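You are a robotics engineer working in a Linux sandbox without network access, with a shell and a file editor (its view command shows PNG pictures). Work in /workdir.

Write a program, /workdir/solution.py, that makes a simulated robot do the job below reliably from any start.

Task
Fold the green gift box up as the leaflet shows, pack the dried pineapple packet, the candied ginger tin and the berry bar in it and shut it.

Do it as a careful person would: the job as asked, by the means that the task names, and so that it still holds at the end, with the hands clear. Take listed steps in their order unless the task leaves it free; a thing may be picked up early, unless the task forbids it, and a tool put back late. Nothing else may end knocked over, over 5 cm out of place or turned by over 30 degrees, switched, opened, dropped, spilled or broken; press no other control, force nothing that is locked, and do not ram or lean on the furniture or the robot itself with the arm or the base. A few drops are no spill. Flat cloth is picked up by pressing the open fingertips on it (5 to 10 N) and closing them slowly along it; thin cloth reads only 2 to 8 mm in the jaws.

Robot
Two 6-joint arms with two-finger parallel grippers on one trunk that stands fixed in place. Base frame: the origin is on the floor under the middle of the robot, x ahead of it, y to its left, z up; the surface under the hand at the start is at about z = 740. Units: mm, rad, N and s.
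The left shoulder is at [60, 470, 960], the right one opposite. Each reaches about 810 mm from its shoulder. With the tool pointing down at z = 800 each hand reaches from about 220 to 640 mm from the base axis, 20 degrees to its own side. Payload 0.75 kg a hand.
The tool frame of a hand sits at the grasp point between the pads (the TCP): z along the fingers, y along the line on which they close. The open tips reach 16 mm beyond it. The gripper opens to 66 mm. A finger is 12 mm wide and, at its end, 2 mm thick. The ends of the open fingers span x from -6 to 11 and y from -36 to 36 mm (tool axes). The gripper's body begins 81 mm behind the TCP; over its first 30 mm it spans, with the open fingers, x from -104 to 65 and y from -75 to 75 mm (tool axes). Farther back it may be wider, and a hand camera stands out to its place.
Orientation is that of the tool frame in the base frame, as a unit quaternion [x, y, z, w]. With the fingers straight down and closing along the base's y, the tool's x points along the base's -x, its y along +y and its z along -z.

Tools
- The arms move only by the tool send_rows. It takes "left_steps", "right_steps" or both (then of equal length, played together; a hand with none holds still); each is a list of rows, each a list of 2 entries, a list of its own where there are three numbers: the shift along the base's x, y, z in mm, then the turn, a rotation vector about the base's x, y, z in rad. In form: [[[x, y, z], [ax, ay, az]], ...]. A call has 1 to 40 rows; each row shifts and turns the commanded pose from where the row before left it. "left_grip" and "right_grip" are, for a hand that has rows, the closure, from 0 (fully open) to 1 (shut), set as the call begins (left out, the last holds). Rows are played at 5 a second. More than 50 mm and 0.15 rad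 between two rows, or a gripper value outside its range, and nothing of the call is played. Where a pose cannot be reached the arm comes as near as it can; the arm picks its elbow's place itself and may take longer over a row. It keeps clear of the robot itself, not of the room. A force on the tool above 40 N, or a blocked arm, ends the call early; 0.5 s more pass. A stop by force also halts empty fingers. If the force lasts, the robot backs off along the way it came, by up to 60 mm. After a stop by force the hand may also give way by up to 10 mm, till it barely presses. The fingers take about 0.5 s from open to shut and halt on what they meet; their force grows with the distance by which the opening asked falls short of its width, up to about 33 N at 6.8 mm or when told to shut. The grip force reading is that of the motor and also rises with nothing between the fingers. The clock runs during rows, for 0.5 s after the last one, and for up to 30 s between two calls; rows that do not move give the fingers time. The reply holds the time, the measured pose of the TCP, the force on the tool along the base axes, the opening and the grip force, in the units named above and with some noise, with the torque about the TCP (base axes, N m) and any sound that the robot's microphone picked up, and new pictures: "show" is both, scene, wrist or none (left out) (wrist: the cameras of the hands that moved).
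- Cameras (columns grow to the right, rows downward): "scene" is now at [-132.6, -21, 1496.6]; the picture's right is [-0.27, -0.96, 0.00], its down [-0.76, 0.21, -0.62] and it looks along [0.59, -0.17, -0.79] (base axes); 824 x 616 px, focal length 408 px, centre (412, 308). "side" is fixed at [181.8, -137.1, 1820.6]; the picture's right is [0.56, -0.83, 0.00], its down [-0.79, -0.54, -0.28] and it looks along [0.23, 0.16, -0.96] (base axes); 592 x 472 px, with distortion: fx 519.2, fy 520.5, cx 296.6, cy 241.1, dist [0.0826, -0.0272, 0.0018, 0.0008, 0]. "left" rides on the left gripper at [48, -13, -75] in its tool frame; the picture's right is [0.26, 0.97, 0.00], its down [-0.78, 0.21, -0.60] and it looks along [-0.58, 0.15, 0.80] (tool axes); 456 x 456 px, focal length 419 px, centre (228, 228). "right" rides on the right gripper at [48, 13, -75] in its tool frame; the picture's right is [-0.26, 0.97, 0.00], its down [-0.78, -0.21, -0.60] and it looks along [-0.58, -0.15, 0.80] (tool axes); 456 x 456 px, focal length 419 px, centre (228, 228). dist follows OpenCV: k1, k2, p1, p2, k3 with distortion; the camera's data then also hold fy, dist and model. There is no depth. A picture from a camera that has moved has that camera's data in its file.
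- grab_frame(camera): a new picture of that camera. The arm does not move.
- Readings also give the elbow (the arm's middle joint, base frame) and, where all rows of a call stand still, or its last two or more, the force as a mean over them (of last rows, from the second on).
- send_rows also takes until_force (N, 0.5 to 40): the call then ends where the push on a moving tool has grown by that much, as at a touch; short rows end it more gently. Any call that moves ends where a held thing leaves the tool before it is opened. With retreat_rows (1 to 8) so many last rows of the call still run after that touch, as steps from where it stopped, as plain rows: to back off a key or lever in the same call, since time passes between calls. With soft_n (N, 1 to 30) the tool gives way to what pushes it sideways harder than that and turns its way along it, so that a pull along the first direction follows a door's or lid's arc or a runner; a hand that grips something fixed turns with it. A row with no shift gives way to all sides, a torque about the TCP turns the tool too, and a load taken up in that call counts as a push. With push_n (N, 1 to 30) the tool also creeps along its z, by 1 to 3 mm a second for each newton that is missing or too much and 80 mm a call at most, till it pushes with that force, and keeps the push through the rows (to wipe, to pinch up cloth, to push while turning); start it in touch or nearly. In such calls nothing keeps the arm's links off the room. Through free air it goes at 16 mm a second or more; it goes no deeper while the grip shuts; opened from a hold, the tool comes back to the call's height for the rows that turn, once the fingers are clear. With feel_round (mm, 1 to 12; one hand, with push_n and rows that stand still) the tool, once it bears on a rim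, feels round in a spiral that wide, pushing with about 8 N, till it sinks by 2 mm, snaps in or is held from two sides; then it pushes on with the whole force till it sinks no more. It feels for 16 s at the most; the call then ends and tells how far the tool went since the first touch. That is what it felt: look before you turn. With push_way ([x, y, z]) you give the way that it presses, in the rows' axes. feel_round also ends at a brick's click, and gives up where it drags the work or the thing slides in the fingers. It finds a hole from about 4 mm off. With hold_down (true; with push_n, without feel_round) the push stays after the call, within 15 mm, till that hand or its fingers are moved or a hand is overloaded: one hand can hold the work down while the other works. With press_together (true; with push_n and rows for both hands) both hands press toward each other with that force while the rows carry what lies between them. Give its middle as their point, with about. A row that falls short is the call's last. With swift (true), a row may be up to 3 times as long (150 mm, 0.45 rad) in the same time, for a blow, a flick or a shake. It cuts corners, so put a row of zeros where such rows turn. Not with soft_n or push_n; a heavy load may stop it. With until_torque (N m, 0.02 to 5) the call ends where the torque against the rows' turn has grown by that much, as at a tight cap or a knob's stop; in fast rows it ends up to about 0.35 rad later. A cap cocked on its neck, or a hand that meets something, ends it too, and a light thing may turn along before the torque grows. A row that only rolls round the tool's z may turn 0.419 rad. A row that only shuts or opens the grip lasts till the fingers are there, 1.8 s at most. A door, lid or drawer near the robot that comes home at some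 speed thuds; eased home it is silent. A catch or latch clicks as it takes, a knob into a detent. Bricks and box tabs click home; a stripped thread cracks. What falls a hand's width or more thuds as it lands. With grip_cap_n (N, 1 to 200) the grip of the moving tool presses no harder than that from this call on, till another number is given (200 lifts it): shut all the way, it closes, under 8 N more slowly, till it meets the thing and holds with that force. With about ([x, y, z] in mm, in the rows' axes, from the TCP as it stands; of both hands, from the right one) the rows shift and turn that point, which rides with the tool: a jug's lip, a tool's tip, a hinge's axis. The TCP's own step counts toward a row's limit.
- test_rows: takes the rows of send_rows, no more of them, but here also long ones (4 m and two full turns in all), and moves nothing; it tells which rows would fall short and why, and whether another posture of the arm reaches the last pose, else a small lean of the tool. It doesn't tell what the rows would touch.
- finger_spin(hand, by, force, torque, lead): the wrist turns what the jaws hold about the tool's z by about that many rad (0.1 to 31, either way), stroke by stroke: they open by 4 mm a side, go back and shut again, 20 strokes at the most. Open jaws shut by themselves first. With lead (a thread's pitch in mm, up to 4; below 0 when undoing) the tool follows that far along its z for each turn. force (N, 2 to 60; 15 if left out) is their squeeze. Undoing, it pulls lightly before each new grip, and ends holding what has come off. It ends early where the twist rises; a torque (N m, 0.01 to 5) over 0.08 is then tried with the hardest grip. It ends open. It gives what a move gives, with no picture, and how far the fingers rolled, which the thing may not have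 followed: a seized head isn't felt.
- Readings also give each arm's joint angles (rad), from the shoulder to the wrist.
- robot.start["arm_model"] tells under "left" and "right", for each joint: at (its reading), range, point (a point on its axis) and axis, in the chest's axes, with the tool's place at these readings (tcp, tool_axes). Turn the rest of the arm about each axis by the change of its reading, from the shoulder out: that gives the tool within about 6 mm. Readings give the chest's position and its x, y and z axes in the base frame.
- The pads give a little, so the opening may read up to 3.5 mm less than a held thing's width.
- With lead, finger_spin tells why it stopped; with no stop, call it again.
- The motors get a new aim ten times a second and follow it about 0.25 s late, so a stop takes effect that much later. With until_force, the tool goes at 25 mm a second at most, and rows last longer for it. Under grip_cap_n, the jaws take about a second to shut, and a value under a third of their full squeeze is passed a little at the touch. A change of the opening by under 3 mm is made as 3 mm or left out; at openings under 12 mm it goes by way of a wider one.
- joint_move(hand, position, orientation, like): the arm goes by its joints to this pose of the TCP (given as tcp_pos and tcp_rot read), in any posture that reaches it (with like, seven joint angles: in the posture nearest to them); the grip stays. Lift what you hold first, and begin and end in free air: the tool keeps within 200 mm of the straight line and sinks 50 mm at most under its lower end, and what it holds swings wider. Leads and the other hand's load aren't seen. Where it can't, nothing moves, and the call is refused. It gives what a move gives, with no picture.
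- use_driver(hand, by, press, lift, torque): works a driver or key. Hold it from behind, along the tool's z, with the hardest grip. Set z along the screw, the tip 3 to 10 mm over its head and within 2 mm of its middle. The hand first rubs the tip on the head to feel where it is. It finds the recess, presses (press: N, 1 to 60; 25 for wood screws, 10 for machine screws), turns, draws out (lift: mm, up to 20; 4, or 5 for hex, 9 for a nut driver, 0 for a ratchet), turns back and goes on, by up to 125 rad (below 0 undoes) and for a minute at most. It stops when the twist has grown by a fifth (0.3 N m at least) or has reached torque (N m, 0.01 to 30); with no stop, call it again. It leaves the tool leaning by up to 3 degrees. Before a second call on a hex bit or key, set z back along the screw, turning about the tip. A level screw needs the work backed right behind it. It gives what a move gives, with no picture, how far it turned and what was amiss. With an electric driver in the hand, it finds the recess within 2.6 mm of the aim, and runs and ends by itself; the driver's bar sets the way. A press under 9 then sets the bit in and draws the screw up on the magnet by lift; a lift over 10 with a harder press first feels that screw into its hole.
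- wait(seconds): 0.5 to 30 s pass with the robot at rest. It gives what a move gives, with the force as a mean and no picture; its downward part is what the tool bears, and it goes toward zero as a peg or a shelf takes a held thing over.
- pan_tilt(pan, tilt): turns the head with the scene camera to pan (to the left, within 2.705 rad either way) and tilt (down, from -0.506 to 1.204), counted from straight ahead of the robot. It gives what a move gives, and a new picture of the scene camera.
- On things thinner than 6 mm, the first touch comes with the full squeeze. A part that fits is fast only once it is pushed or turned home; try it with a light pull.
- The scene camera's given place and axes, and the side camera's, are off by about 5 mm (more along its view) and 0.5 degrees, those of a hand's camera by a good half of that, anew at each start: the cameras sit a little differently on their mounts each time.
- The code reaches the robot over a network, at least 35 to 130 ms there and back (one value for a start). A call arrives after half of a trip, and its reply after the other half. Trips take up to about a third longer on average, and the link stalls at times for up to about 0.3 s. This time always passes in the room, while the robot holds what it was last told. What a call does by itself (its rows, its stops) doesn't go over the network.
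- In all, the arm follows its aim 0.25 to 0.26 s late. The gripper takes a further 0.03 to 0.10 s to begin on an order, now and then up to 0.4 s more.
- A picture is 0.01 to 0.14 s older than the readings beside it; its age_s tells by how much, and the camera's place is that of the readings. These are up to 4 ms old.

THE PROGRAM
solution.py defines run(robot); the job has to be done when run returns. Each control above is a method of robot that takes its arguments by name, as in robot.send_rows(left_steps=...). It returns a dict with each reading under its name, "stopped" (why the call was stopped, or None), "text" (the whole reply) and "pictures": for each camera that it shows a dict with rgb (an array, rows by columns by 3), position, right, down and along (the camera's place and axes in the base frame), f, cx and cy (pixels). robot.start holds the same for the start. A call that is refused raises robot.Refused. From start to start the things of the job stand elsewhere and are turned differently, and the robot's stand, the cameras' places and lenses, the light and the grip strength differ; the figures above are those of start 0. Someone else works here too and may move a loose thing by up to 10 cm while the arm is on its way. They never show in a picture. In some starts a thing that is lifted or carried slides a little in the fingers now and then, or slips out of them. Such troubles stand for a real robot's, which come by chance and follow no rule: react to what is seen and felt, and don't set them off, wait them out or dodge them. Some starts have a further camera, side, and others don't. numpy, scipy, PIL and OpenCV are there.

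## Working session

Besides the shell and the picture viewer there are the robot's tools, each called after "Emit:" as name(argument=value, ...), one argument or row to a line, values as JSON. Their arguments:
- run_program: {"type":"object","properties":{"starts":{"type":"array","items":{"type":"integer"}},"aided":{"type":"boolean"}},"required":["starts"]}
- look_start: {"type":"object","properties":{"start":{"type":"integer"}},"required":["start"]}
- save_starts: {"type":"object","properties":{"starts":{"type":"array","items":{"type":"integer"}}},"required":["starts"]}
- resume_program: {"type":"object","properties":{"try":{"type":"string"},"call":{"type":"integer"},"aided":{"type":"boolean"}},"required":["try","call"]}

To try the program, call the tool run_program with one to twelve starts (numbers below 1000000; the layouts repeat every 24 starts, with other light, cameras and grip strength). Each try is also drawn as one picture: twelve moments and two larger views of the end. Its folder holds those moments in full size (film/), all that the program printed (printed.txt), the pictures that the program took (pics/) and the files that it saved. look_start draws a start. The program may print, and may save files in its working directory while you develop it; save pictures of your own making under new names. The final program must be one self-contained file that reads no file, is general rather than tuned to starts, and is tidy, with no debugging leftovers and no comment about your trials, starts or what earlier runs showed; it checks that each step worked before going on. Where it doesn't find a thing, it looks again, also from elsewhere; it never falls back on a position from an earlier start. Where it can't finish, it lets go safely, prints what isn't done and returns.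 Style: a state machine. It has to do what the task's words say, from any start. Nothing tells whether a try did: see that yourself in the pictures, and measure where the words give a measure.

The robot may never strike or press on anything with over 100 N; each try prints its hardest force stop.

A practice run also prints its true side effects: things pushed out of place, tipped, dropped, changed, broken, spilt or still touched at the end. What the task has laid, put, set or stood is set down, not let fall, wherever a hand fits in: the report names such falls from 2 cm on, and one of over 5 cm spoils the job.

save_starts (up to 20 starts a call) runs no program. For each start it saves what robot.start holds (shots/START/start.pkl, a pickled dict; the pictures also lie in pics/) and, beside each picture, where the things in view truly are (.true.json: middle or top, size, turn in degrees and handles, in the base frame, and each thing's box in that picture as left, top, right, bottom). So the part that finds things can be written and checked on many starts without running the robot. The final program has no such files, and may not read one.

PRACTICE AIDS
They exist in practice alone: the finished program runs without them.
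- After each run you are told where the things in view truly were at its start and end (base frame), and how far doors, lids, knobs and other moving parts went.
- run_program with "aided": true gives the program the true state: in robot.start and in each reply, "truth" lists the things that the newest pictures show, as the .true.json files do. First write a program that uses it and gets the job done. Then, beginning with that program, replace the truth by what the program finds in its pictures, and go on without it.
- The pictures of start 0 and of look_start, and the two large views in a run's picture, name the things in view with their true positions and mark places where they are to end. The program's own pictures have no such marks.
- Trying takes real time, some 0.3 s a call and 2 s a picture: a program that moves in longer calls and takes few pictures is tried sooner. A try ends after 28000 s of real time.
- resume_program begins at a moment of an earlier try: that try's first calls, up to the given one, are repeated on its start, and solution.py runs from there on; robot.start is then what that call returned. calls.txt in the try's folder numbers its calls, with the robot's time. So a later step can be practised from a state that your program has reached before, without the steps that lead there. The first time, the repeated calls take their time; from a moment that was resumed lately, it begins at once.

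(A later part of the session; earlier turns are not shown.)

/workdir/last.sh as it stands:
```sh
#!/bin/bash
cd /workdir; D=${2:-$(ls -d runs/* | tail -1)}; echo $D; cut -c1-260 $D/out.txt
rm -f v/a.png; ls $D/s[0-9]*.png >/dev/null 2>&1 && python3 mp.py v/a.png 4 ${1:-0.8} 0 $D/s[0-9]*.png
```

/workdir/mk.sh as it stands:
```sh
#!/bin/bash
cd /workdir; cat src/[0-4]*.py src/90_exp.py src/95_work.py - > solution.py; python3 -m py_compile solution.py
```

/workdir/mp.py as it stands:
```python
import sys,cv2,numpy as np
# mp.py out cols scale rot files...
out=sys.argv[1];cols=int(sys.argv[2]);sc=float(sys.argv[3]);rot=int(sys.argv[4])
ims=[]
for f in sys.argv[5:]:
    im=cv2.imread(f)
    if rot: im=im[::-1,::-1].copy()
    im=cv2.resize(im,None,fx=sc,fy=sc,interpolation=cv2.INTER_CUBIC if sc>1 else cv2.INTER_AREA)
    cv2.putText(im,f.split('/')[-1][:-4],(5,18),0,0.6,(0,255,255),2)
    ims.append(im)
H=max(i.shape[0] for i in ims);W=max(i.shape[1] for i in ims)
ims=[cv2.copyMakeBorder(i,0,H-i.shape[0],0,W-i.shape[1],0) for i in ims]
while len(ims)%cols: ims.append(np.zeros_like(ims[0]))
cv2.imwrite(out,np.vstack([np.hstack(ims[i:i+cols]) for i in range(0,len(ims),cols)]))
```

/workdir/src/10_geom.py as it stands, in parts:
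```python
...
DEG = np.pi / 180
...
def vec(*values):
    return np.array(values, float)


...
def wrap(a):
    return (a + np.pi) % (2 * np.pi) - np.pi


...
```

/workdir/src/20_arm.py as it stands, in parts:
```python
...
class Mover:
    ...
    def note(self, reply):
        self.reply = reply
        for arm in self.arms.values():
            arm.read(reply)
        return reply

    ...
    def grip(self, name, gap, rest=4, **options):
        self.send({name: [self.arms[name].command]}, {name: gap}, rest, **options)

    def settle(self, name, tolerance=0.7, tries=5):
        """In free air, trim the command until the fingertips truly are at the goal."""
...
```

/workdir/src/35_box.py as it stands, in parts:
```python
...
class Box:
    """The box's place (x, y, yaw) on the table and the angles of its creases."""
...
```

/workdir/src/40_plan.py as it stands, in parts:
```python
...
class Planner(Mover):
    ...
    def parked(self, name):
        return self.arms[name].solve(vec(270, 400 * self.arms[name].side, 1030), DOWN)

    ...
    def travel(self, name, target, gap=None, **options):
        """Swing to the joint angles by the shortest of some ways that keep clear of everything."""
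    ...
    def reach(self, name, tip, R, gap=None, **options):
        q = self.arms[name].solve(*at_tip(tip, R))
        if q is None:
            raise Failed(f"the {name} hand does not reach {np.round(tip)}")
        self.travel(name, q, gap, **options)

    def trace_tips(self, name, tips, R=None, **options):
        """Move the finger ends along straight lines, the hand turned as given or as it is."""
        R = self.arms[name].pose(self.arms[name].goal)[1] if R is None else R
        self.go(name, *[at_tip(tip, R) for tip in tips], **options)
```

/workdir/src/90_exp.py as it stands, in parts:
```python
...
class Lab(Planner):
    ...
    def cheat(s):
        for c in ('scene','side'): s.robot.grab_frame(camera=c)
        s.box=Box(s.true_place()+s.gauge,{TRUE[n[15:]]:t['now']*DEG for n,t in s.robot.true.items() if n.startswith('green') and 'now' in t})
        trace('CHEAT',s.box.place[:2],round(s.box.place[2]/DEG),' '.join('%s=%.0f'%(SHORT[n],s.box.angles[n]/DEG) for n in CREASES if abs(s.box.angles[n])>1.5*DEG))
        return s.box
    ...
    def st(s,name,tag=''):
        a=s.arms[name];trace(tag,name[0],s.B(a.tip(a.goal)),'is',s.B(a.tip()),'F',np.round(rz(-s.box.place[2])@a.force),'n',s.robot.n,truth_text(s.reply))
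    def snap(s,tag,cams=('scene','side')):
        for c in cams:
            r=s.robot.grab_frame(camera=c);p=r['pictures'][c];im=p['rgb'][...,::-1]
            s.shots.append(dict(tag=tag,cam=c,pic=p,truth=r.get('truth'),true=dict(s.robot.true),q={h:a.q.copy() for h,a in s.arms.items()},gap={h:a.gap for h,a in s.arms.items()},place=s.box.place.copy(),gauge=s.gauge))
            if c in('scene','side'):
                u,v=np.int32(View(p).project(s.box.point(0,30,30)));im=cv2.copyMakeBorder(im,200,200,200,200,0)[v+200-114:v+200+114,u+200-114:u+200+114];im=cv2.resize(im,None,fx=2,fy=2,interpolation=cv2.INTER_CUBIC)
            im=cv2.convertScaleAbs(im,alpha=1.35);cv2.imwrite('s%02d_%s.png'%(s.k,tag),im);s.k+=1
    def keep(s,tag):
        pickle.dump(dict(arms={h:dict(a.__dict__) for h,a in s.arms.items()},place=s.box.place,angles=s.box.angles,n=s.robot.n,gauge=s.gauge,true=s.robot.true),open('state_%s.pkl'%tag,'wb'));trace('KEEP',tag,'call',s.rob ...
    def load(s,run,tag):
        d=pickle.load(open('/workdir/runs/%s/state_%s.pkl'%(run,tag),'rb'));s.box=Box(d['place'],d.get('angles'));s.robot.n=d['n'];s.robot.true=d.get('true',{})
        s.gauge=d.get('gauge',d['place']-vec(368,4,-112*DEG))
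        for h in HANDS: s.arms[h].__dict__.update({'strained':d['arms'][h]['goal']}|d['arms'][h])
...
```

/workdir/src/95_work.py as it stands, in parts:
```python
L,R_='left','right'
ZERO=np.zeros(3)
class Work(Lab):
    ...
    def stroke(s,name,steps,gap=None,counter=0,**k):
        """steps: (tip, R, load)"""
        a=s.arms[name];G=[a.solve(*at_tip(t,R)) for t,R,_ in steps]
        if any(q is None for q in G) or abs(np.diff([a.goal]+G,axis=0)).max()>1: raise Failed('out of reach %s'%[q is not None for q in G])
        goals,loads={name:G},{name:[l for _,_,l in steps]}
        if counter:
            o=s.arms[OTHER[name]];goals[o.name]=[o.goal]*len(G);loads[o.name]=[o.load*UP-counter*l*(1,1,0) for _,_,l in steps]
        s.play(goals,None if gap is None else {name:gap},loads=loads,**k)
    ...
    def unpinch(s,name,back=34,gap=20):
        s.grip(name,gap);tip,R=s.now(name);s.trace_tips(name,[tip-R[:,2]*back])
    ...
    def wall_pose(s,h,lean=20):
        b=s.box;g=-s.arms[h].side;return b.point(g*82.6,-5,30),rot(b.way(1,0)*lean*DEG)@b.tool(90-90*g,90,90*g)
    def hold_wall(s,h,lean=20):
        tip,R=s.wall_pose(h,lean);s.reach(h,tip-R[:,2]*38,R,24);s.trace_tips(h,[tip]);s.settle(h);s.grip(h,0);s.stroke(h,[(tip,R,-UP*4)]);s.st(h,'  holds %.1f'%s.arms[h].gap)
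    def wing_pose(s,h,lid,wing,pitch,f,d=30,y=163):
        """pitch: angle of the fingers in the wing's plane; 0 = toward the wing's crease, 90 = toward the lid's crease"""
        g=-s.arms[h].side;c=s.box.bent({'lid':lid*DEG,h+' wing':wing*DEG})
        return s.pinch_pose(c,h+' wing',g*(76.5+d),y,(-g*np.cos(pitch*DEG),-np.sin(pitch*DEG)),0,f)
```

View /workdir/start0/pics/000_scene.png

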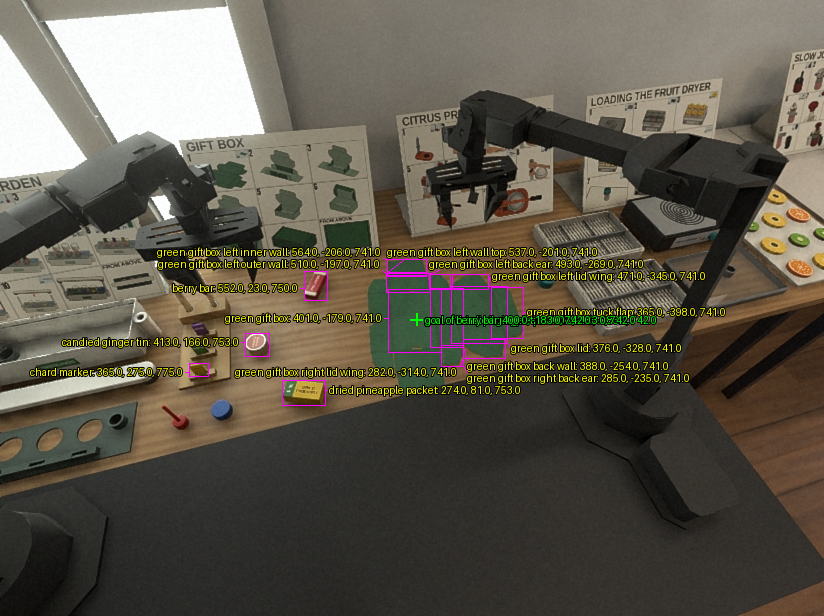

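```bash
cd /workdir && python3 t2.py && ./mk.sh <<'E'
def exp(s):
    s.load('061_start12','tray');b=s.cheat();s.snap('a')
    s.hold_wall(L)
    h=R_;f=1
    tip,R=s.wing_pose(h,b.angles['lid']/DEG,b.angles['right wing']/DEG,0,f)
    s.reach(h,tip-R[:,2]*28,R,24);s.trace_tips(h,[tip],step=8);s.settle(h);s.grip(h,0);s.st(h,'pinch %.1f'%s.arms[h].gap)
    def path(keys,n=4):
        keys=np.array(keys,float);return [(*s.wing_pose(h,*(a+(c-a)*t),f),ZERO) for a,c in zip(keys,keys[1:]) for t in np.linspace(0,1,n+1)[1:]]
    s.stroke(h,path([(b.angles['lid']/DEG,b.angles['right wing']/DEG,0),(-84,90,0)]));s.st(h,'w90')
    s.stroke(h,path([(-84,90,0),(-45,90,25)],6));s.st(h,'-45');s.snap('b')
    s.stroke(h,path([(-45,90,25),(0,90,70)],8));s.st(h,'0')
    s.stroke(h,path([(0,90,70),(15,90,80),(0,90,90)]));s.st(h,'0');s.snap('c')
    s.stroke(h,path([(0,90,90),(0,152,90)],9));s.st(h,'tw');s.note(s.robot.wait(seconds=4));s.snap('d')
    s.stroke(h,path([(0,152,90),(0,92,90)],7));s.st(h,'back');s.unpinch(h,45);s.st(h,'off');s.cheat();s.snap('e');s.keep('rw')
E
```

```text
380 -10 ('hands 233 box 59/-1 fixed 97', array([-1. ,  0.7,  1.6,  0.4,  0.8, -1.3]))
 crank 1 [ 97.76  81.74 136.67  80.    44.76] [ 33.47  21.78 110.55  52.37  48.39] twist [array([ 42.48,  12.2 , 170.75,  59.46,  71.56]), array([ 19.59,   9.92, 123.41,  66.49,  51.92]), array([ 24.55,  12.2 , 125.12,  77.4 ,  54.84])]
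 crank -1 [ 97.76  81.71 135.04  81.53  43.92] [32.24 18.66 70.89 54.5  48.02] twist [array([ 17.21,  12.2 , 128.8 ,  58.64,  70.95]), array([ 0.  ,  7.24, 85.33, 65.55, 51.49]), array([ 0.  , 12.2 , 87.5 , 76.62, 54.36])]
('hands 242 box 0/-1 fixed 97', array([ 1. ,  0.6,  1.7, -0.5,  0.7,  1.3]))
 left 1 [None, None, array([ 0.  , 21.2 , 89.53, 70.89, 56.18]), None]
 left -1 [array([ 46.5 ,  21.2 , 172.48,  51.5 ,  74.23]), array([ 24.71,  17.48, 123.73,  59.44,  46.55]), array([ 28.22,  21.2 , 124.46,  71.77,  57.  ]), None]
 tuck right 1 [None, array([ 27.27,  59.45, 145.39,  49.8 ,  34.13]), array([ 40.69,  49.25, 133.1 ,  64.24,  14.82])]
 tuck right -1 [None, array([ 49.27,  60.97, 146.8 ,  51.8 ,  33.34]), array([ 53.84,  50.46, 116.35,  65.49,  14.11])]
 tuck left 1 [None, array([ 49.27,  60.97, 146.8 ,  43.93,  35.73]), array([ 53.84,  50.46, 116.35,  60.2 ,  16.03])]
 tuck left -1 [None, array([ 27.27,  59.45, 145.39,  41.36,  36.55]), array([ 40.69,  49.25, 133.1 ,  58.77,  16.78])]
350 0 ('hands 236 box 59/-1 fixed 78', array([-1.1,  0.6,  1.7,  0.5,  0.7, -1.4]))
 crank 1 [ 97.76  81.74 136.67  85.93  41.14] [33.47 21.78 84.04 59.35 49.37] twist [array([ 42.48,  12.2 , 140.75,  64.37,  69.69]), array([19.59,  9.92, 96.22, 69.33, 52.28]), array([24.55, 12.2 , 99.39, 80.08, 54.69])]
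 crank -1 [ 97.76  81.71 135.04  87.3   40.36] [32.24 18.66 52.76 61.11 49.06] twist [array([ 17.21,  12.2 , 108.35,  63.5 ,  69.17]), array([ 0.  ,  7.24, 61.76, 68.33, 51.9 ]), array([ 0.  , 12.2 , 67.53, 79.23, 54.28])]
('hands 236 box 0/-1 fixed 78', array([ 1.1,  0.6,  1.7, -0.5,  0.7,  1.4]))
 left 1 [None, array([ 0.  , 16.19, 69.03, 68.36, 43.32]), array([ 0.  , 21.2 , 76.74, 79.35, 53.75]), array([  8.68,  16.19, 131.13,  23.55,  72.34])]
 left -1 [array([ 46.5 ,  21.2 , 142.48,  63.89,  69.86]), array([24.71, 17.48, 99.  , 69.34, 44.11]), array([ 28.22,  21.2 , 100.57,  80.19,  54.49]), array([ 34.88,  17.48, 172.25,  26.18,  73.18])]
 tuck right 1 [array([ 24.87,  72.76, 123.24,  28.66,  59.23]), array([ 27.27,  59.45, 122.36,  57.34,  35.09]), array([ 40.69,  49.25, 122.95,  70.77,  14.63])]
 tuck right -1 [array([ 29.71,  74.85, 123.24,  33.17,  58.47]), array([ 49.27,  60.97, 122.55,  59.14,  34.31]), array([ 53.84,  50.46, 116.35,  71.97,  13.83])]
 tuck left 1 [array([ 29.71,  74.85, 123.24,  33.17,  58.47]), array([ 49.27,  60.97, 122.55,  59.14,  34.31]), array([ 53.84,  50.46, 116.35,  71.97,  13.83])]
 tuck left -1 [array([ 24.97,  72.76, 123.24,  28.66,  59.23]), array([ 27.27,  59.45, 122.36,  57.34,  35.09]), array([ 40.69,  49.25, 122.95,  70.77,  14.63])]
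```

Emit:
resume_program(
  try="061_start12",
  call=314,
  aided=true,
)

```text
start 12: the program ran to its end; ended at 709 s after 12 calls; force stops 0; side effects: giftbox left side is still touched; giftbox left inner is still touched; picture: runs/062_start12/film.png
truly, at the start (base frame, mm): green gift box middle [368.0, 4.0, 741.0], turned -112.0 degrees; dried pineapple packet middle [271.0, 241.0, 753.0], turned 171.0 degrees; green gift box inside top [371.0, 3.0, 742.0], turned -112.0 degrees; candied ginger tin middle [461.0, 250.0, 753.0], turned 5.0 degrees; berry bar middle [565.0, 259.0, 750.0], turned 122.0 degrees; lamp post middle [531.0, 348.0, 835.0], turned -90.0 degrees; lamp post middle [531.0, 402.0, 835.0], turned -90.0 degrees; green gift box right outer wall middle [326.0, -99.0, 741.0], turned to -0.0 degrees (shut 90.0, open 0.0); kale marker middle [415.0, 375.0, 775.0], turned -90.0 degrees; basil marker middle [465.0, 375.0, 775.0], turned -90.0 degrees; green gift box right wall top middle [316.0, -124.0, 741.0], turned to -0.0 degrees (shut 90.0, open 0.0); green gift box back wall middle [438.0, -24.0, 741.0], turned to -0.0 degrees (shut 90.0, open 0.0); green gift box right back ear middle [398.0, -121.0, 741.0], turned to 0.0 degrees (shut 90.0, open 0.0); green gift box front wall middle [297.0, 32.0, 741.0], turned to 0.0 degrees (shut 90.0, open 0.0); green gift box right front ear middle [259.0, -66.0, 741.0], turned to -0.0 degrees (shut 90.0, open 0.0); chard marker middle [365.0, 375.0, 775.0], turned -90.0 degrees
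truly, at the end (base frame, mm): green gift box middle [277.0, 20.0, 741.0], turned -169.0 degrees; dried pineapple packet middle [271.0, 241.0, 753.0], turned 171.0 degrees; green gift box inside top [278.0, 16.0, 742.0], turned -169.0 degrees; candied ginger tin middle [461.0, 250.0, 753.0], turned 5.0 degrees; berry bar middle [565.0, 259.0, 750.0], turned 122.0 degrees; green gift box left wall top middle [359.0, 36.0, 791.0], turned to 95.7 degrees (shut 90.0, open 0.0); green gift box left inner wall middle [357.0, 36.0, 766.0], turned to 84.9 degrees (shut 90.0, open 0.0); green gift box front wall middle [267.0, 69.0, 766.0], turned to 90.7 degrees (shut 90.0, open 0.0); green gift box back wall middle [287.0, -30.0, 766.0], turned to 90.4 degrees (shut 90.0, open 0.0); green gift box left lid wing middle [391.0, -62.0, 797.0], turned to -1.2 degrees (shut 90.0, open 0.0); green gift box lid middle [297.0, -79.0, 797.0], turned to -83.2 degrees (shut 90.0, open 0.0); green gift box right wall top middle [195.0, 3.0, 791.0], turned to 90.3 degrees (shut 90.0, open 0.0); green gift box right outer wall middle [193.0, 3.0, 766.0], turned to 89.5 degrees (shut 90.0, open 0.0); green gift box tuck flap middle [311.0, -148.0, 807.0], turned to 0.1 degrees (shut 90.0, open 0.0); green gift box right lid wing middle [213.0, -95.0, 814.0], turned to 63.1 degrees (shut 90.0, open 0.0); filler cap middle [280.0, 340.0, 749.0], turned -90.0 degrees
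truly, parts that move: green gift box right outer wall turns from 90 (shut) to 0 (open) degrees: -0 at the start, -0 to 89.8 on the way, 89.5 at the end; green gift box right wall top turns from 90 (shut) to 0 (open) degrees: -0 at the start, -0.5 to 91.8 on the way, 90.3 at the end; green gift box back wall turns from 90 (shut) to 0 (open) degrees: -0 at the start, -0 to 91.7 on the way, 90.4 at the end; green gift box right back ear turns from 90 (shut) to 0 (open) degrees: 0 at the start, 0 to 90.4 on the way, 89.4 at the end; green gift box front wall turns from 90 (shut) to 0 (open) degrees: 0 at the start, 0 to 92.1 on the way, 90.7 at the end; green gift box right front ear turns from 90 (shut) to 0 (open) degrees: -0 at the start, -0 to 89.5 on the way, 89.4 at the end; green gift box right inner wall turns from 90 (shut) to 0 (open) degrees: 0.5 at the start, 0.5 to 109.8 on the way, 88.9 at the end; green gift box left front ear turns from 90 (shut) to 0 (open) degrees: 89.3 at the start, 88.6 to 90 on the way, 89.4 at the end
```

```bash
cd /workdir && ./last.sh
```

```text
runs/062_start12
CHEAT [284.77  30.21] -169 F=91 B=90 Lid=-84 lFE=89 lBE=89 lO=90 lT=95 lI=84 rFE=89 rBE=89 rW=63 rO=90 rT=92 rI=88
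  holds 5.6 l [-82.6  -5.   30.7] is [-82.5  -5.5  30.4] F [-2.  5. 10.] n 324 B=90 F=91 Lid=-83 lI=85 lO=90 lT=96 rI=89 rO=90 rT=90 ~277,19,741/-169/0
FAIL Failed('the right hand does not reach [203. -93. 850.]') [('exp', 1062), ('reach', 783)]
```

```bash
cd /workdir && tail -22 runs/061_start12/out.txt | cut -c1-220; tail -12 runs/061_start12/calls.txt | cut -c1-200; ls runs/062_start12; head -5 runs/062_start12/calls.txt | cut -c1-200
```

```text
  rolled l [-80.1 -51.6  55.2] is [-82.7 -53.3  55. ] F [3. 2. 1.] n 268 B=91 F=88 Lid=-84 lBE=89 lFE=89 lO=50 rI=87 rT=92 ~367,5,806/-89/49
  down l [-40.2 -49.   31.8] is [-41.6 -50.   31.8] F [-6. -3.  6.] n 270 B=91 F=92 Lid=-84 lBE=89 lFE=89 lO=25 rI=87 rT=92 ~370,-27,741/-88/0
CHEAT [375.77 -16.79] -88 F=92 B=91 Lid=-84 lFE=89 lBE=89 lO=25 rFE=89 rBE=89 rW=63 rO=90 rT=92 rI=87
  holds 5.6 r [82.6 -0.  30.8] is [83.1  0.5 30.8] F [ 0.  1. 10.] n 281 B=91 F=92 Lid=-84 lBE=89 lFE=89 lO=24 rI=88 rT=93 rW=63 ~370,-27,741/-88/0
  up l [-99.7   0.5  71. ] is [-102.4   -2.1   71.7] F [-3. -3.  2.] n 283 B=91 F=92 Lid=-84 lBE=89 lFE=89 lI=6 lO=87 lT=6 rI=88 rT=93 rW=63 ~371,-27,741/-89/0
  over l [-75.    0.5  49.2] is [-79.7  -2.6  45.1] F [-3. -2.  3.] n 284 B=91 F=91 Lid=-84 lBE=90 lFE=89 lI=11 lO=86 lT=84 rI=88 rT=93 rW=63 ~371,-27,741/-89/0
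  down l [-71.9   0.7  26.9] is [-75.6  -2.9  23.1] F [-3. -0.  2.] n 285 B=91 F=91 Lid=-84 lBE=90 lFE=89 lI=41 lO=89 lT=101 rI=88 rT=93 rW=63 ~371,-27,741/-89/0
KEEP leftover call 285
  gap 25.6 l [-74.   -0.   22.7] is [-77.8  -2.2  19.1] F [-1. -1.  2.] n 289 B=91 F=91 Lid=-84 lBE=90 lFE=90 lI=51 lO=90 lT=101 rI=88 rT=92 ~371,-25,741/-89/0
  gap 18.4 l [-77.5  -0.3  21.6] is [-81.   -3.2  18.8] F [-3. -1.  3.] n 290 B=91 F=91 Lid=-84 lBE=90 lFE=90 lI=61 lO=90 lT=101 rI=88 rT=92 ~371,-25,741/-88/0
   TEXT 291 stopped in row 3 (left hand): the held thing left the tool; the commanded pose is now the measured one
  gap 11.6 l [-80.5  -0.2  21.3] is [-81.4  -1.3  22.3] F [ 1. -1. -1.] n 292 B=91 F=91 Lid=-84 lBE=90 lFE=89 lI=96 lO=89 lT=77 rI=88 rT=92 ~375,-27,743/-87/1
  gap 8.8 l [-82.5  -0.1  22.1] is [-81.4   0.1  29.5] F [ 4.  1. -1.] n 293 B=91 F=91 Lid=-84 lBE=90 lFE=90 lI=97 lO=90 lT=82 rI=88 rT=92 ~377,-29,741/-87/0
  gap 8.8 l [-82.5  -0.   22.8] is [-82.2   0.2  30.8] F [ 4.  1. -2.] n 294 B=91 F=91 Lid=-84 lBE=89 lFE=90 lI=97 lO=90 lT=82 rI=88 rT=92 ~377,-29,741/-87/0
grip 6.0 13.5 l [-82.5  -0.   22.8] is [-82.3   0.4  31.3] F [3. 2. 0.] n 295 B=90 F=91 Lid=-84 lBE=90 lFE=90 lI=97 lO=90 lT=84 rI=88 rT=92 ~376,-28,742/-87/0
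   TEXT 296 heard: click
slide 6.0 l [-83.   -0.   12.8] is [-82.7   0.2  27.5] F [-2. -0. 21.] n 296 B=90 F=91 Lid=-84 lBE=90 lFE=90 lI=84 lO=90 lT=96 rI=88 rT=92 ~376,-28,742/-87/1
open l [-83.   -0.   12.8] is [-91.3  -8.9   5.8] F [1. 1. 1.] n 297 B=90 F=91 Lid=-84 lBE=89 lFE=90 lI=84 lO=90 lT=95 rI=88 rT=92 ~376,-27,741/-87/0
CHEAT [379.77 -12.79] -87 F=91 B=90 Lid=-84 lFE=89 lBE=89 lO=90 lT=95 lI=84 rFE=89 rBE=89 rW=63 rO=90 rT=92 rI=88
press l [-82.    0.   52.3] is [-84.7  -3.2  51.2] F [ 2.  3. 20.] n 307 B=90 F=91 Lid=-84 lO=90 lT=95 rI=88 rO=90 rT=92 rW=63 ~374,-23,742/-87/1
CHEAT [379.77 -12.79] -87 F=91 B=90 Lid=-84 lFE=89 lBE=89 lO=90 lT=95 lI=84 rFE=89 rBE=89 rW=63 rO=90 rT=92 rI=88
KEEP tray call 314
303 682.8 s send_rows
304 683.8 s send_rows
305 684.8 s send_rows
306 685.9 s send_rows
307 688.1 s send_rows
308 689.6 s send_rows
309 695.4 s send_rows
310 696.4 s send_rows
311 696.5 s grab_frame
312 696.7 s grab_frame
313 696.8 s grab_frame
314 697.0 s grab_frame
calls.txt
film
film.png
out.txt
pics
printed.txt
s00_a.png
s01_a.png
s02_fail.png
s03_fail.png
shots.pkl
solution.py
1 3.4 s send_rows
2 4.3 s joint_move
3 9.9 s send_rows
4 10.8 s joint_move
5 12.3 s pan_tilt
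```

View /workdir/v/a.png

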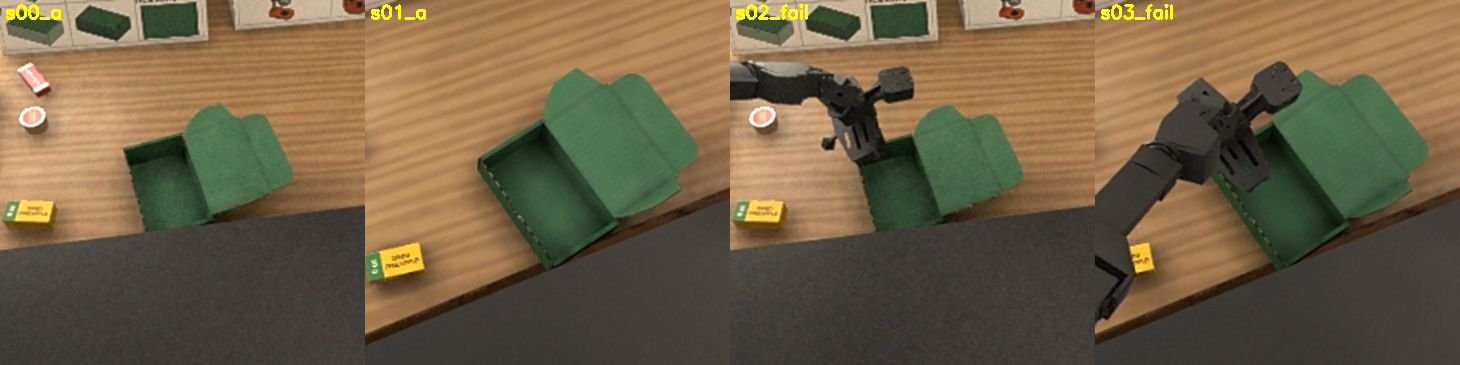

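```bash
cd /workdir && ls runs/061_start12 runs/061_start12/film runs/062_start12/film; python3 mp.py v/a.png 4 0.8 0 runs/061_start12/s0*.png; diff <(cut -d' ' -f1,2,4 runs/061_start12/calls.txt) <(cut -d' ' -f1,2,4 runs/062_start12/calls.txt) | head -20
```

```text
runs/061_start12:
calls.txt
film
film.png
out.txt
pics
printed.txt
s00_a.png
s01_a.png
shots.pkl
solution.py
state_leftover.pkl
state_right.pkl
state_rightover.pkl
state_tray.pkl

runs/061_start12/film:
00_471s.png
01_487s.png
02_509s.png
03_572s.png
04_573s.png
05_585s.png
06_616s.png
07_619s.png
08_653s.png
09_697s.png
10_697s.png
11_697s.png

runs/062_start12/film:
00_471s.png
01_498s.png
02_525s.png
03_554s.png
04_583s.png
05_616s.png
06_650s.png
07_685s.png
08_697s.png
09_698s.png
10_709s.png
11_709s.png
239,297c239,297
< 239 552.6 send_rows
< 240 554.1 send_rows
< 241 556.1 send_rows
< 242 558.4 send_rows
< 243 561.3 send_rows
< 244 562.7 send_rows
< 245 564.3 send_rows
< 246 565.8 send_rows
< 247 572.4 send_rows
< 248 572.5 grab_frame
< 249 572.7 grab_frame
< 250 577.1 send_rows
< 251 578.1 send_rows
< 252 579.1 send_rows
< 253 580.2 send_rows
< 254 581.2 send_rows
< 255 583.5 send_rows
< 256 584.9 send_rows
< 257 585.0 grab_frame
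```

View /workdir/v/a.png

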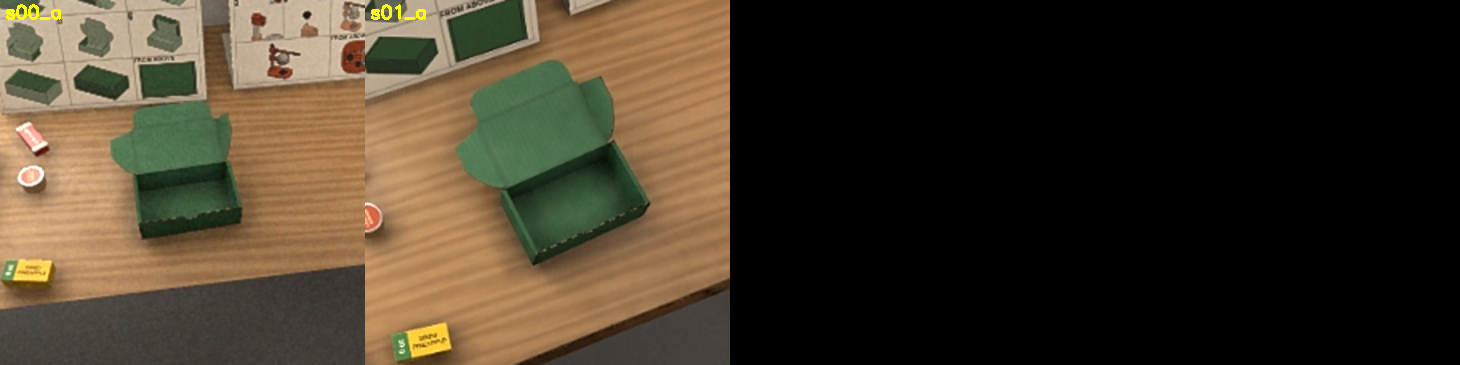

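```bash
cd /workdir && paste runs/061_start12/calls.txt runs/062_start12/calls.txt | sed -n '236,242p;294,316p'
```

```text
236 548.7 s send_rows	236 548.7 s send_rows
237 550.3 s send_rows	237 550.3 s send_rows
238 550.8 s send_rows	238 550.8 s send_rows
239 552.6 s send_rows	239 552.0 s send_rows
240 554.1 s send_rows	240 554.0 s send_rows
241 556.1 s send_rows	241 556.2 s send_rows
242 558.4 s send_rows	242 558.5 s send_rows
294 668.7 s send_rows	294 668.6 s send_rows
295 670.7 s send_rows	295 670.6 s send_rows
296 673.0 s send_rows	296 672.9 s send_rows
297 674.6 s send_rows	297 674.5 s send_rows
298 676.0 s send_rows	298 676.0 s send_rows
299 676.1 s grab_frame	299 676.1 s grab_frame
300 676.3 s grab_frame	300 676.2 s grab_frame
301 680.7 s send_rows	301 680.8 s send_rows
302 681.7 s send_rows	302 681.8 s send_rows
303 682.8 s send_rows	303 682.9 s send_rows
304 683.8 s send_rows	304 683.9 s send_rows
305 684.8 s send_rows	305 684.9 s send_rows
306 685.9 s send_rows	306 686.0 s send_rows
307 688.1 s send_rows	307 688.2 s send_rows
308 689.6 s send_rows	308 689.7 s send_rows
309 695.4 s send_rows	309 695.5 s send_rows
310 696.4 s send_rows	310 696.5 s send_rows
311 696.5 s grab_frame	311 696.6 s grab_frame
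312 696.7 s grab_frame	312 696.8 s grab_frame
313 696.8 s grab_frame	313 696.9 s grab_frame
314 697.0 s grab_frame	314 697.1 s grab_frame
	315 697.2 s grab_frame
	316 697.4 s grab_frame
```

View /workdir/runs/062_start12/film.png

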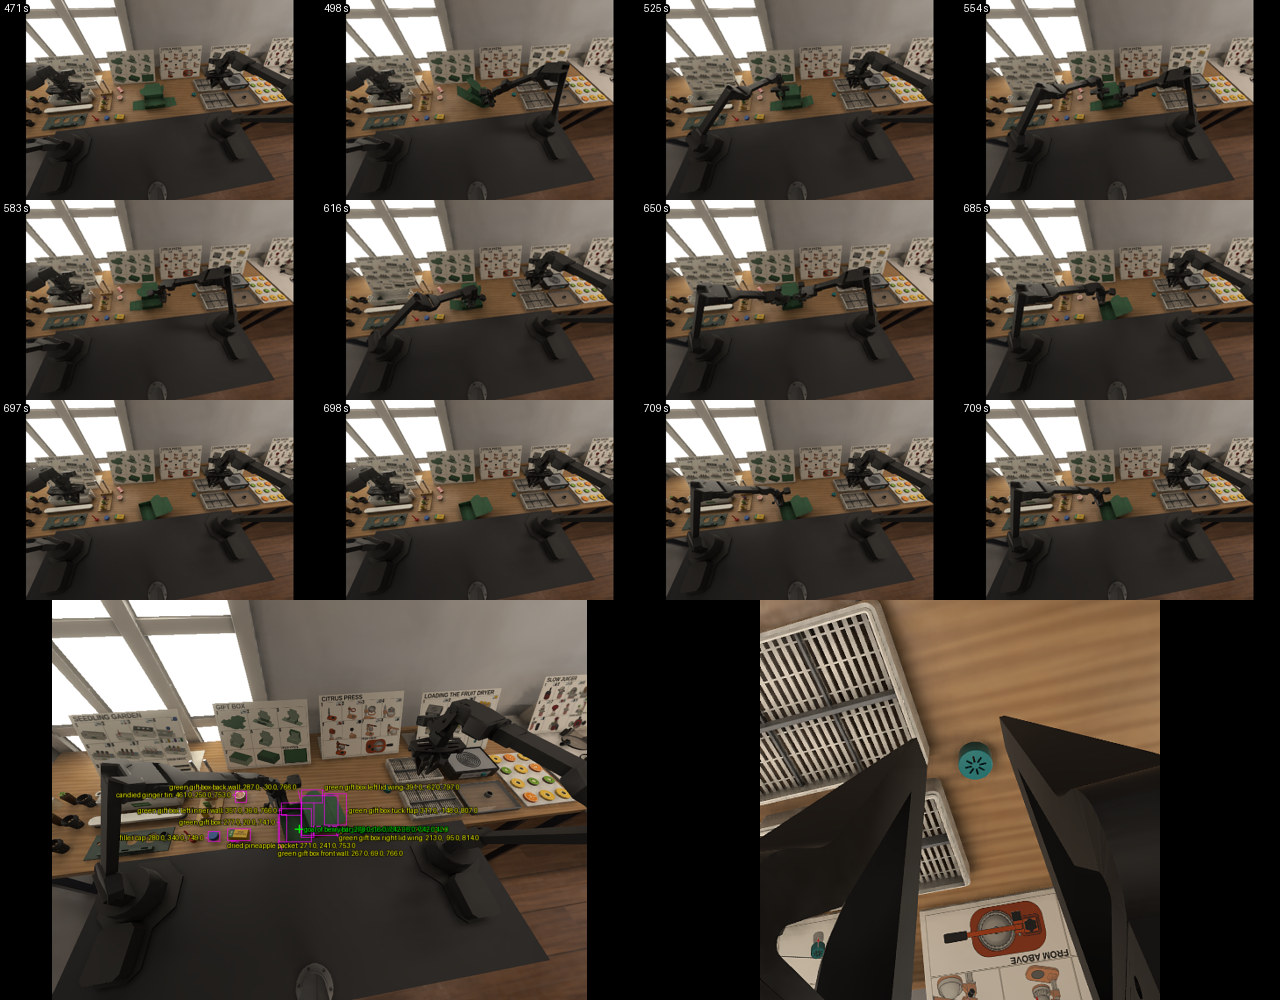

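```bash
cd /workdir && cat >> src/95_work.py <<'E'
    def carry(s,h,place,lean=20):
        b=s.box;s.hold_wall(h,lean);turn=wrap(place[2]-b.place[2]);n=2+int(max(np.linalg.norm(place[:2]-b.place[:2])/8,abs(turn)/.06));steps=[]
        for t in np.linspace(0,1,n):
            s.box=Box(np.r_[b.place[:2]+(place[:2]-b.place[:2])*t,b.place[2]+turn*t],b.angles);steps.append((*s.wall_pose(h,lean),ZERO))
        s.stroke(h,steps);s.settle(h);s.unpinch(h,45,24)
    def wing_path(s,h,f,keys,n=4,**k):
        keys=np.array(keys,float);s.stroke(h,[(*s.wing_pose(h,*(a+(c-a)*t),f,**k),ZERO) for a,c in zip(keys,keys[1:]) for t in np.linspace(0,1,n+1)[1:]]);s.st(h,'  wing %s'%keys[-1])
E
./mk.sh <<'E'
def exp(s):
    s.load('061_start12','tray');b=s.cheat()
    s.carry(L,vec(370,-10,-90*DEG));s.travel(L,s.parked(L));b=s.cheat();s.keep('tray')
    s.hold_wall(L)
    h=R_;f=1
    tip,R=s.wing_pose(h,b.angles['lid']/DEG,b.angles['right wing']/DEG,0,f)
    s.reach(h,tip-R[:,2]*28,R,24);s.trace_tips(h,[tip],step=8);s.settle(h);s.grip(h,0);s.st(h,'pinch %.1f'%s.arms[h].gap)
    s.wing_path(h,f,[(b.angles['lid']/DEG,b.angles['right wing']/DEG,0),(-84,90,0)])
    s.wing_path(h,f,[(-84,90,0),(-45,90,25)],6);s.snap('b')
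    s.wing_path(h,f,[(-45,90,25),(0,90,70)],8)
    s.wing_path(h,f,[(0,90,70),(15,90,80),(0,90,90)]);s.snap('c')
    s.wing_path(h,f,[(0,90,90),(0,152,90)],9);s.note(s.robot.wait(seconds=4));s.snap('d')
    s.wing_path(h,f,[(0,152,90),(0,92,90)],7);s.unpinch(h,45);s.st(h,'off');s.cheat();s.snap('e');s.keep('rw')
E
```

```text
(no output)
```

Emit:
resume_program(
  try="061_start12",
  call=314,
  aided=true,
)

```text
start 12: the program ran to its end; ended at 769 s after 47 calls; force stops 0; side effects: giftbox left side is still touched; giftbox left inner is still touched; picture: runs/063_start12/film.png
truly, at the start (base frame, mm): green gift box middle [368.0, 4.0, 741.0], turned -112.0 degrees; dried pineapple packet middle [271.0, 241.0, 753.0], turned 171.0 degrees; green gift box inside top [371.0, 3.0, 742.0], turned -112.0 degrees; candied ginger tin middle [461.0, 250.0, 753.0], turned 5.0 degrees; berry bar middle [565.0, 259.0, 750.0], turned 122.0 degrees; lamp post middle [531.0, 348.0, 835.0], turned -90.0 degrees; lamp post middle [531.0, 402.0, 835.0], turned -90.0 degrees; green gift box right outer wall middle [326.0, -99.0, 741.0], turned to -0.0 degrees (shut 90.0, open 0.0); kale marker middle [415.0, 375.0, 775.0], turned -90.0 degrees; basil marker middle [465.0, 375.0, 775.0], turned -90.0 degrees; green gift box right wall top middle [316.0, -124.0, 741.0], turned to -0.0 degrees (shut 90.0, open 0.0); green gift box back wall middle [438.0, -24.0, 741.0], turned to -0.0 degrees (shut 90.0, open 0.0); green gift box right back ear middle [398.0, -121.0, 741.0], turned to 0.0 degrees (shut 90.0, open 0.0); green gift box front wall middle [297.0, 32.0, 741.0], turned to 0.0 degrees (shut 90.0, open 0.0); green gift box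 right front ear middle [259.0, -66.0, 741.0], turned to -0.0 degrees (shut 90.0, open 0.0); chard marker middle [365.0, 375.0, 775.0], turned -90.0 degrees
truly, at the end (base frame, mm): green gift box middle [359.0, -23.0, 741.0], turned -89.0 degrees; dried pineapple packet middle [271.0, 241.0, 753.0], turned 171.0 degrees; green gift box inside top [363.0, -23.0, 742.0], turned -89.0 degrees; candied ginger tin middle [461.0, 250.0, 753.0], turned 5.0 degrees; berry bar middle [565.0, 259.0, 750.0], turned 122.0 degrees; green gift box left wall top middle [358.0, 60.0, 791.0], turned to 95.7 degrees (shut 90.0, open 0.0); green gift box left outer wall middle [358.0, 63.0, 766.0], turned to 89.5 degrees (shut 90.0, open 0.0); green gift box right lid wing middle [444.0, -108.0, 834.0], turned to 65.0 degrees (shut 90.0, open 0.0); green gift box lid middle [451.0, -22.0, 820.0], turned to -55.5 degrees (shut 90.0, open 0.0); green gift box right wall top middle [360.0, -107.0, 791.0], turned to 90.2 degrees (shut 90.0, open 0.0); green gift box front wall middle [308.0, -24.0, 766.0], turned to 90.5 degrees (shut 90.0, open 0.0); green gift box back wall middle [410.0, -23.0, 766.0], turned to 90.2 degrees (shut 90.0, open 0.0); green gift box left lid wing middle [451.0, 74.0, 820.0], turned to -1.2 degrees (shut 90.0, open 0.0); green gift box right back ear middle [389.0, -107.0, 764.0], turned to 89.4 degrees (shut 90.0, open 0.0); green gift box right inner wall middle [360.0, -104.0, 767.0], turned to 88.9 degrees (shut 90.0, open 0.0); green gift box right outer wall middle [360.0, -109.0, 766.0], turned to 89.5 degrees (shut 90.0, open 0.0)
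truly, parts that move: green gift box right outer wall turns from 90 (shut) to 0 (open) degrees: -0 at the start, -0 to 89.5 on the way, 89.5 at the end; green gift box right wall top turns from 90 (shut) to 0 (open) degrees: -0 at the start, -0 to 90.3 on the way, 90.2 at the end; green gift box back wall turns from 90 (shut) to 0 (open) degrees: -0 at the start, -0 to 91.6 on the way, 90.2 at the end; green gift box right back ear turns from 90 (shut) to 0 (open) degrees: 0 at the start, 0 to 89.4 on the way, 89.4 at the end; green gift box front wall turns from 90 (shut) to 0 (open) degrees: 0 at the start, 0 to 90.7 on the way, 90.5 at the end; green gift box right front ear turns from 90 (shut) to 0 (open) degrees: -0 at the start, -0 to -0 on the way, -0 at the end; green gift box tuck flap turns from 90 (shut) to 0 (open) degrees: 0.1 at the start, 0.1 to 0.1 on the way, 0.1 at the end; green gift box left wall top turns from 90 (shut) to 0 (open) degrees: 95.5 at the start, 94.4 to 97 on the way, 95.7 at the end
```

```bash
cd /workdir && ./last.sh
```

```text
runs/063_start12
CHEAT [284.77  30.21] -169 F=91 B=90 Lid=-84 lFE=89 lBE=89 lO=90 lT=95 lI=84 rFE=89 rBE=89 rW=63 rO=90 rT=92 rI=88
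  holds 5.6 l [-82.6  -5.   30.7] is [-82.3  -5.2  31.4] F [-1.  2.  7.] n 324 B=90 F=91 Lid=-83 lI=85 lO=90 lT=96 rO=90 rT=90 rW=63 ~277,19,741/-169/0
CHEAT [369.77 -11.79] -89 F=91 B=90 Lid=-83 lFE=89 lBE=89 lO=90 lT=94 lI=85 rFE=89 rBE=89 rW=63 rO=90 rT=90 rI=88
KEEP tray call 335
  holds 5.6 l [-82.6  -5.   30.8] is [-83.3  -5.1  30.9] F [2. 2. 9.] n 341 B=90 F=91 Lid=-83 lI=86 lO=90 lT=95 rI=89 rO=90 rT=90 ~364,-23,741/-89/0
pinch 0.8 r [ 90.1 108.   85.8] is [ 90.4 108.1  85.6] F [-3.  4.  1.] n 349 B=90 F=90 Lid=-83 lI=85 lO=90 lT=95 rO=90 rT=90 rW=63 ~364,-22,742/-89/0
  wing [-84.  90.   0.] r [ 76.5 108.1  88.2] is [ 76.  110.4  88.7] F [ 4. -4.  0.] n 350 B=89 F=90 Lid=-83 lI=85 lO=90 lT=95 rI=89 rT=90 rW=89 ~365,-22,742/-88/1
  wing [-45.  90.  25.] r [ 76.5  72.1 116.5] is [ 82.8  81.6 115.5] F [-5.  6. -4.] n 351 B=90 F=90 Lid=-70 lI=84 lO=90 lT=97 rI=89 rT=90 rW=83 ~353,-28,749/-93/6
  wing [ 0. 90. 70.] r [ 76.5  19.8 112.9] is [ 93.  45. 120.] F [-1.  9.  0.] n 354 B=92 F=90 Lid=-56 lO=90 lT=97 rI=89 rO=90 rT=90 rW=84 ~342,-31,747/-97/4
  wing [ 0. 90. 90.] r [ 76.5  19.8 112.9] is [ 91.4  41.5 116.1] F [6. 1. 0.] n 355 B=92 F=90 Lid=-55 lO=90 lT=97 rI=89 rO=90 rT=90 rW=86 ~341,-29,745/-97/3
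   TEXT 358 stopped in row 9 (right hand): the held thing left the tool; the commanded pose is now the measured one
FAIL Stopped('a move fell short: stopped in row 9 (right hand): the held thing left the tool; the commanded pose is now the measured one') [('exp', 1075), ('wing_path', 1063), ('stroke', 899), ('play', 826), ('play', 348), ('send', 371)]
```

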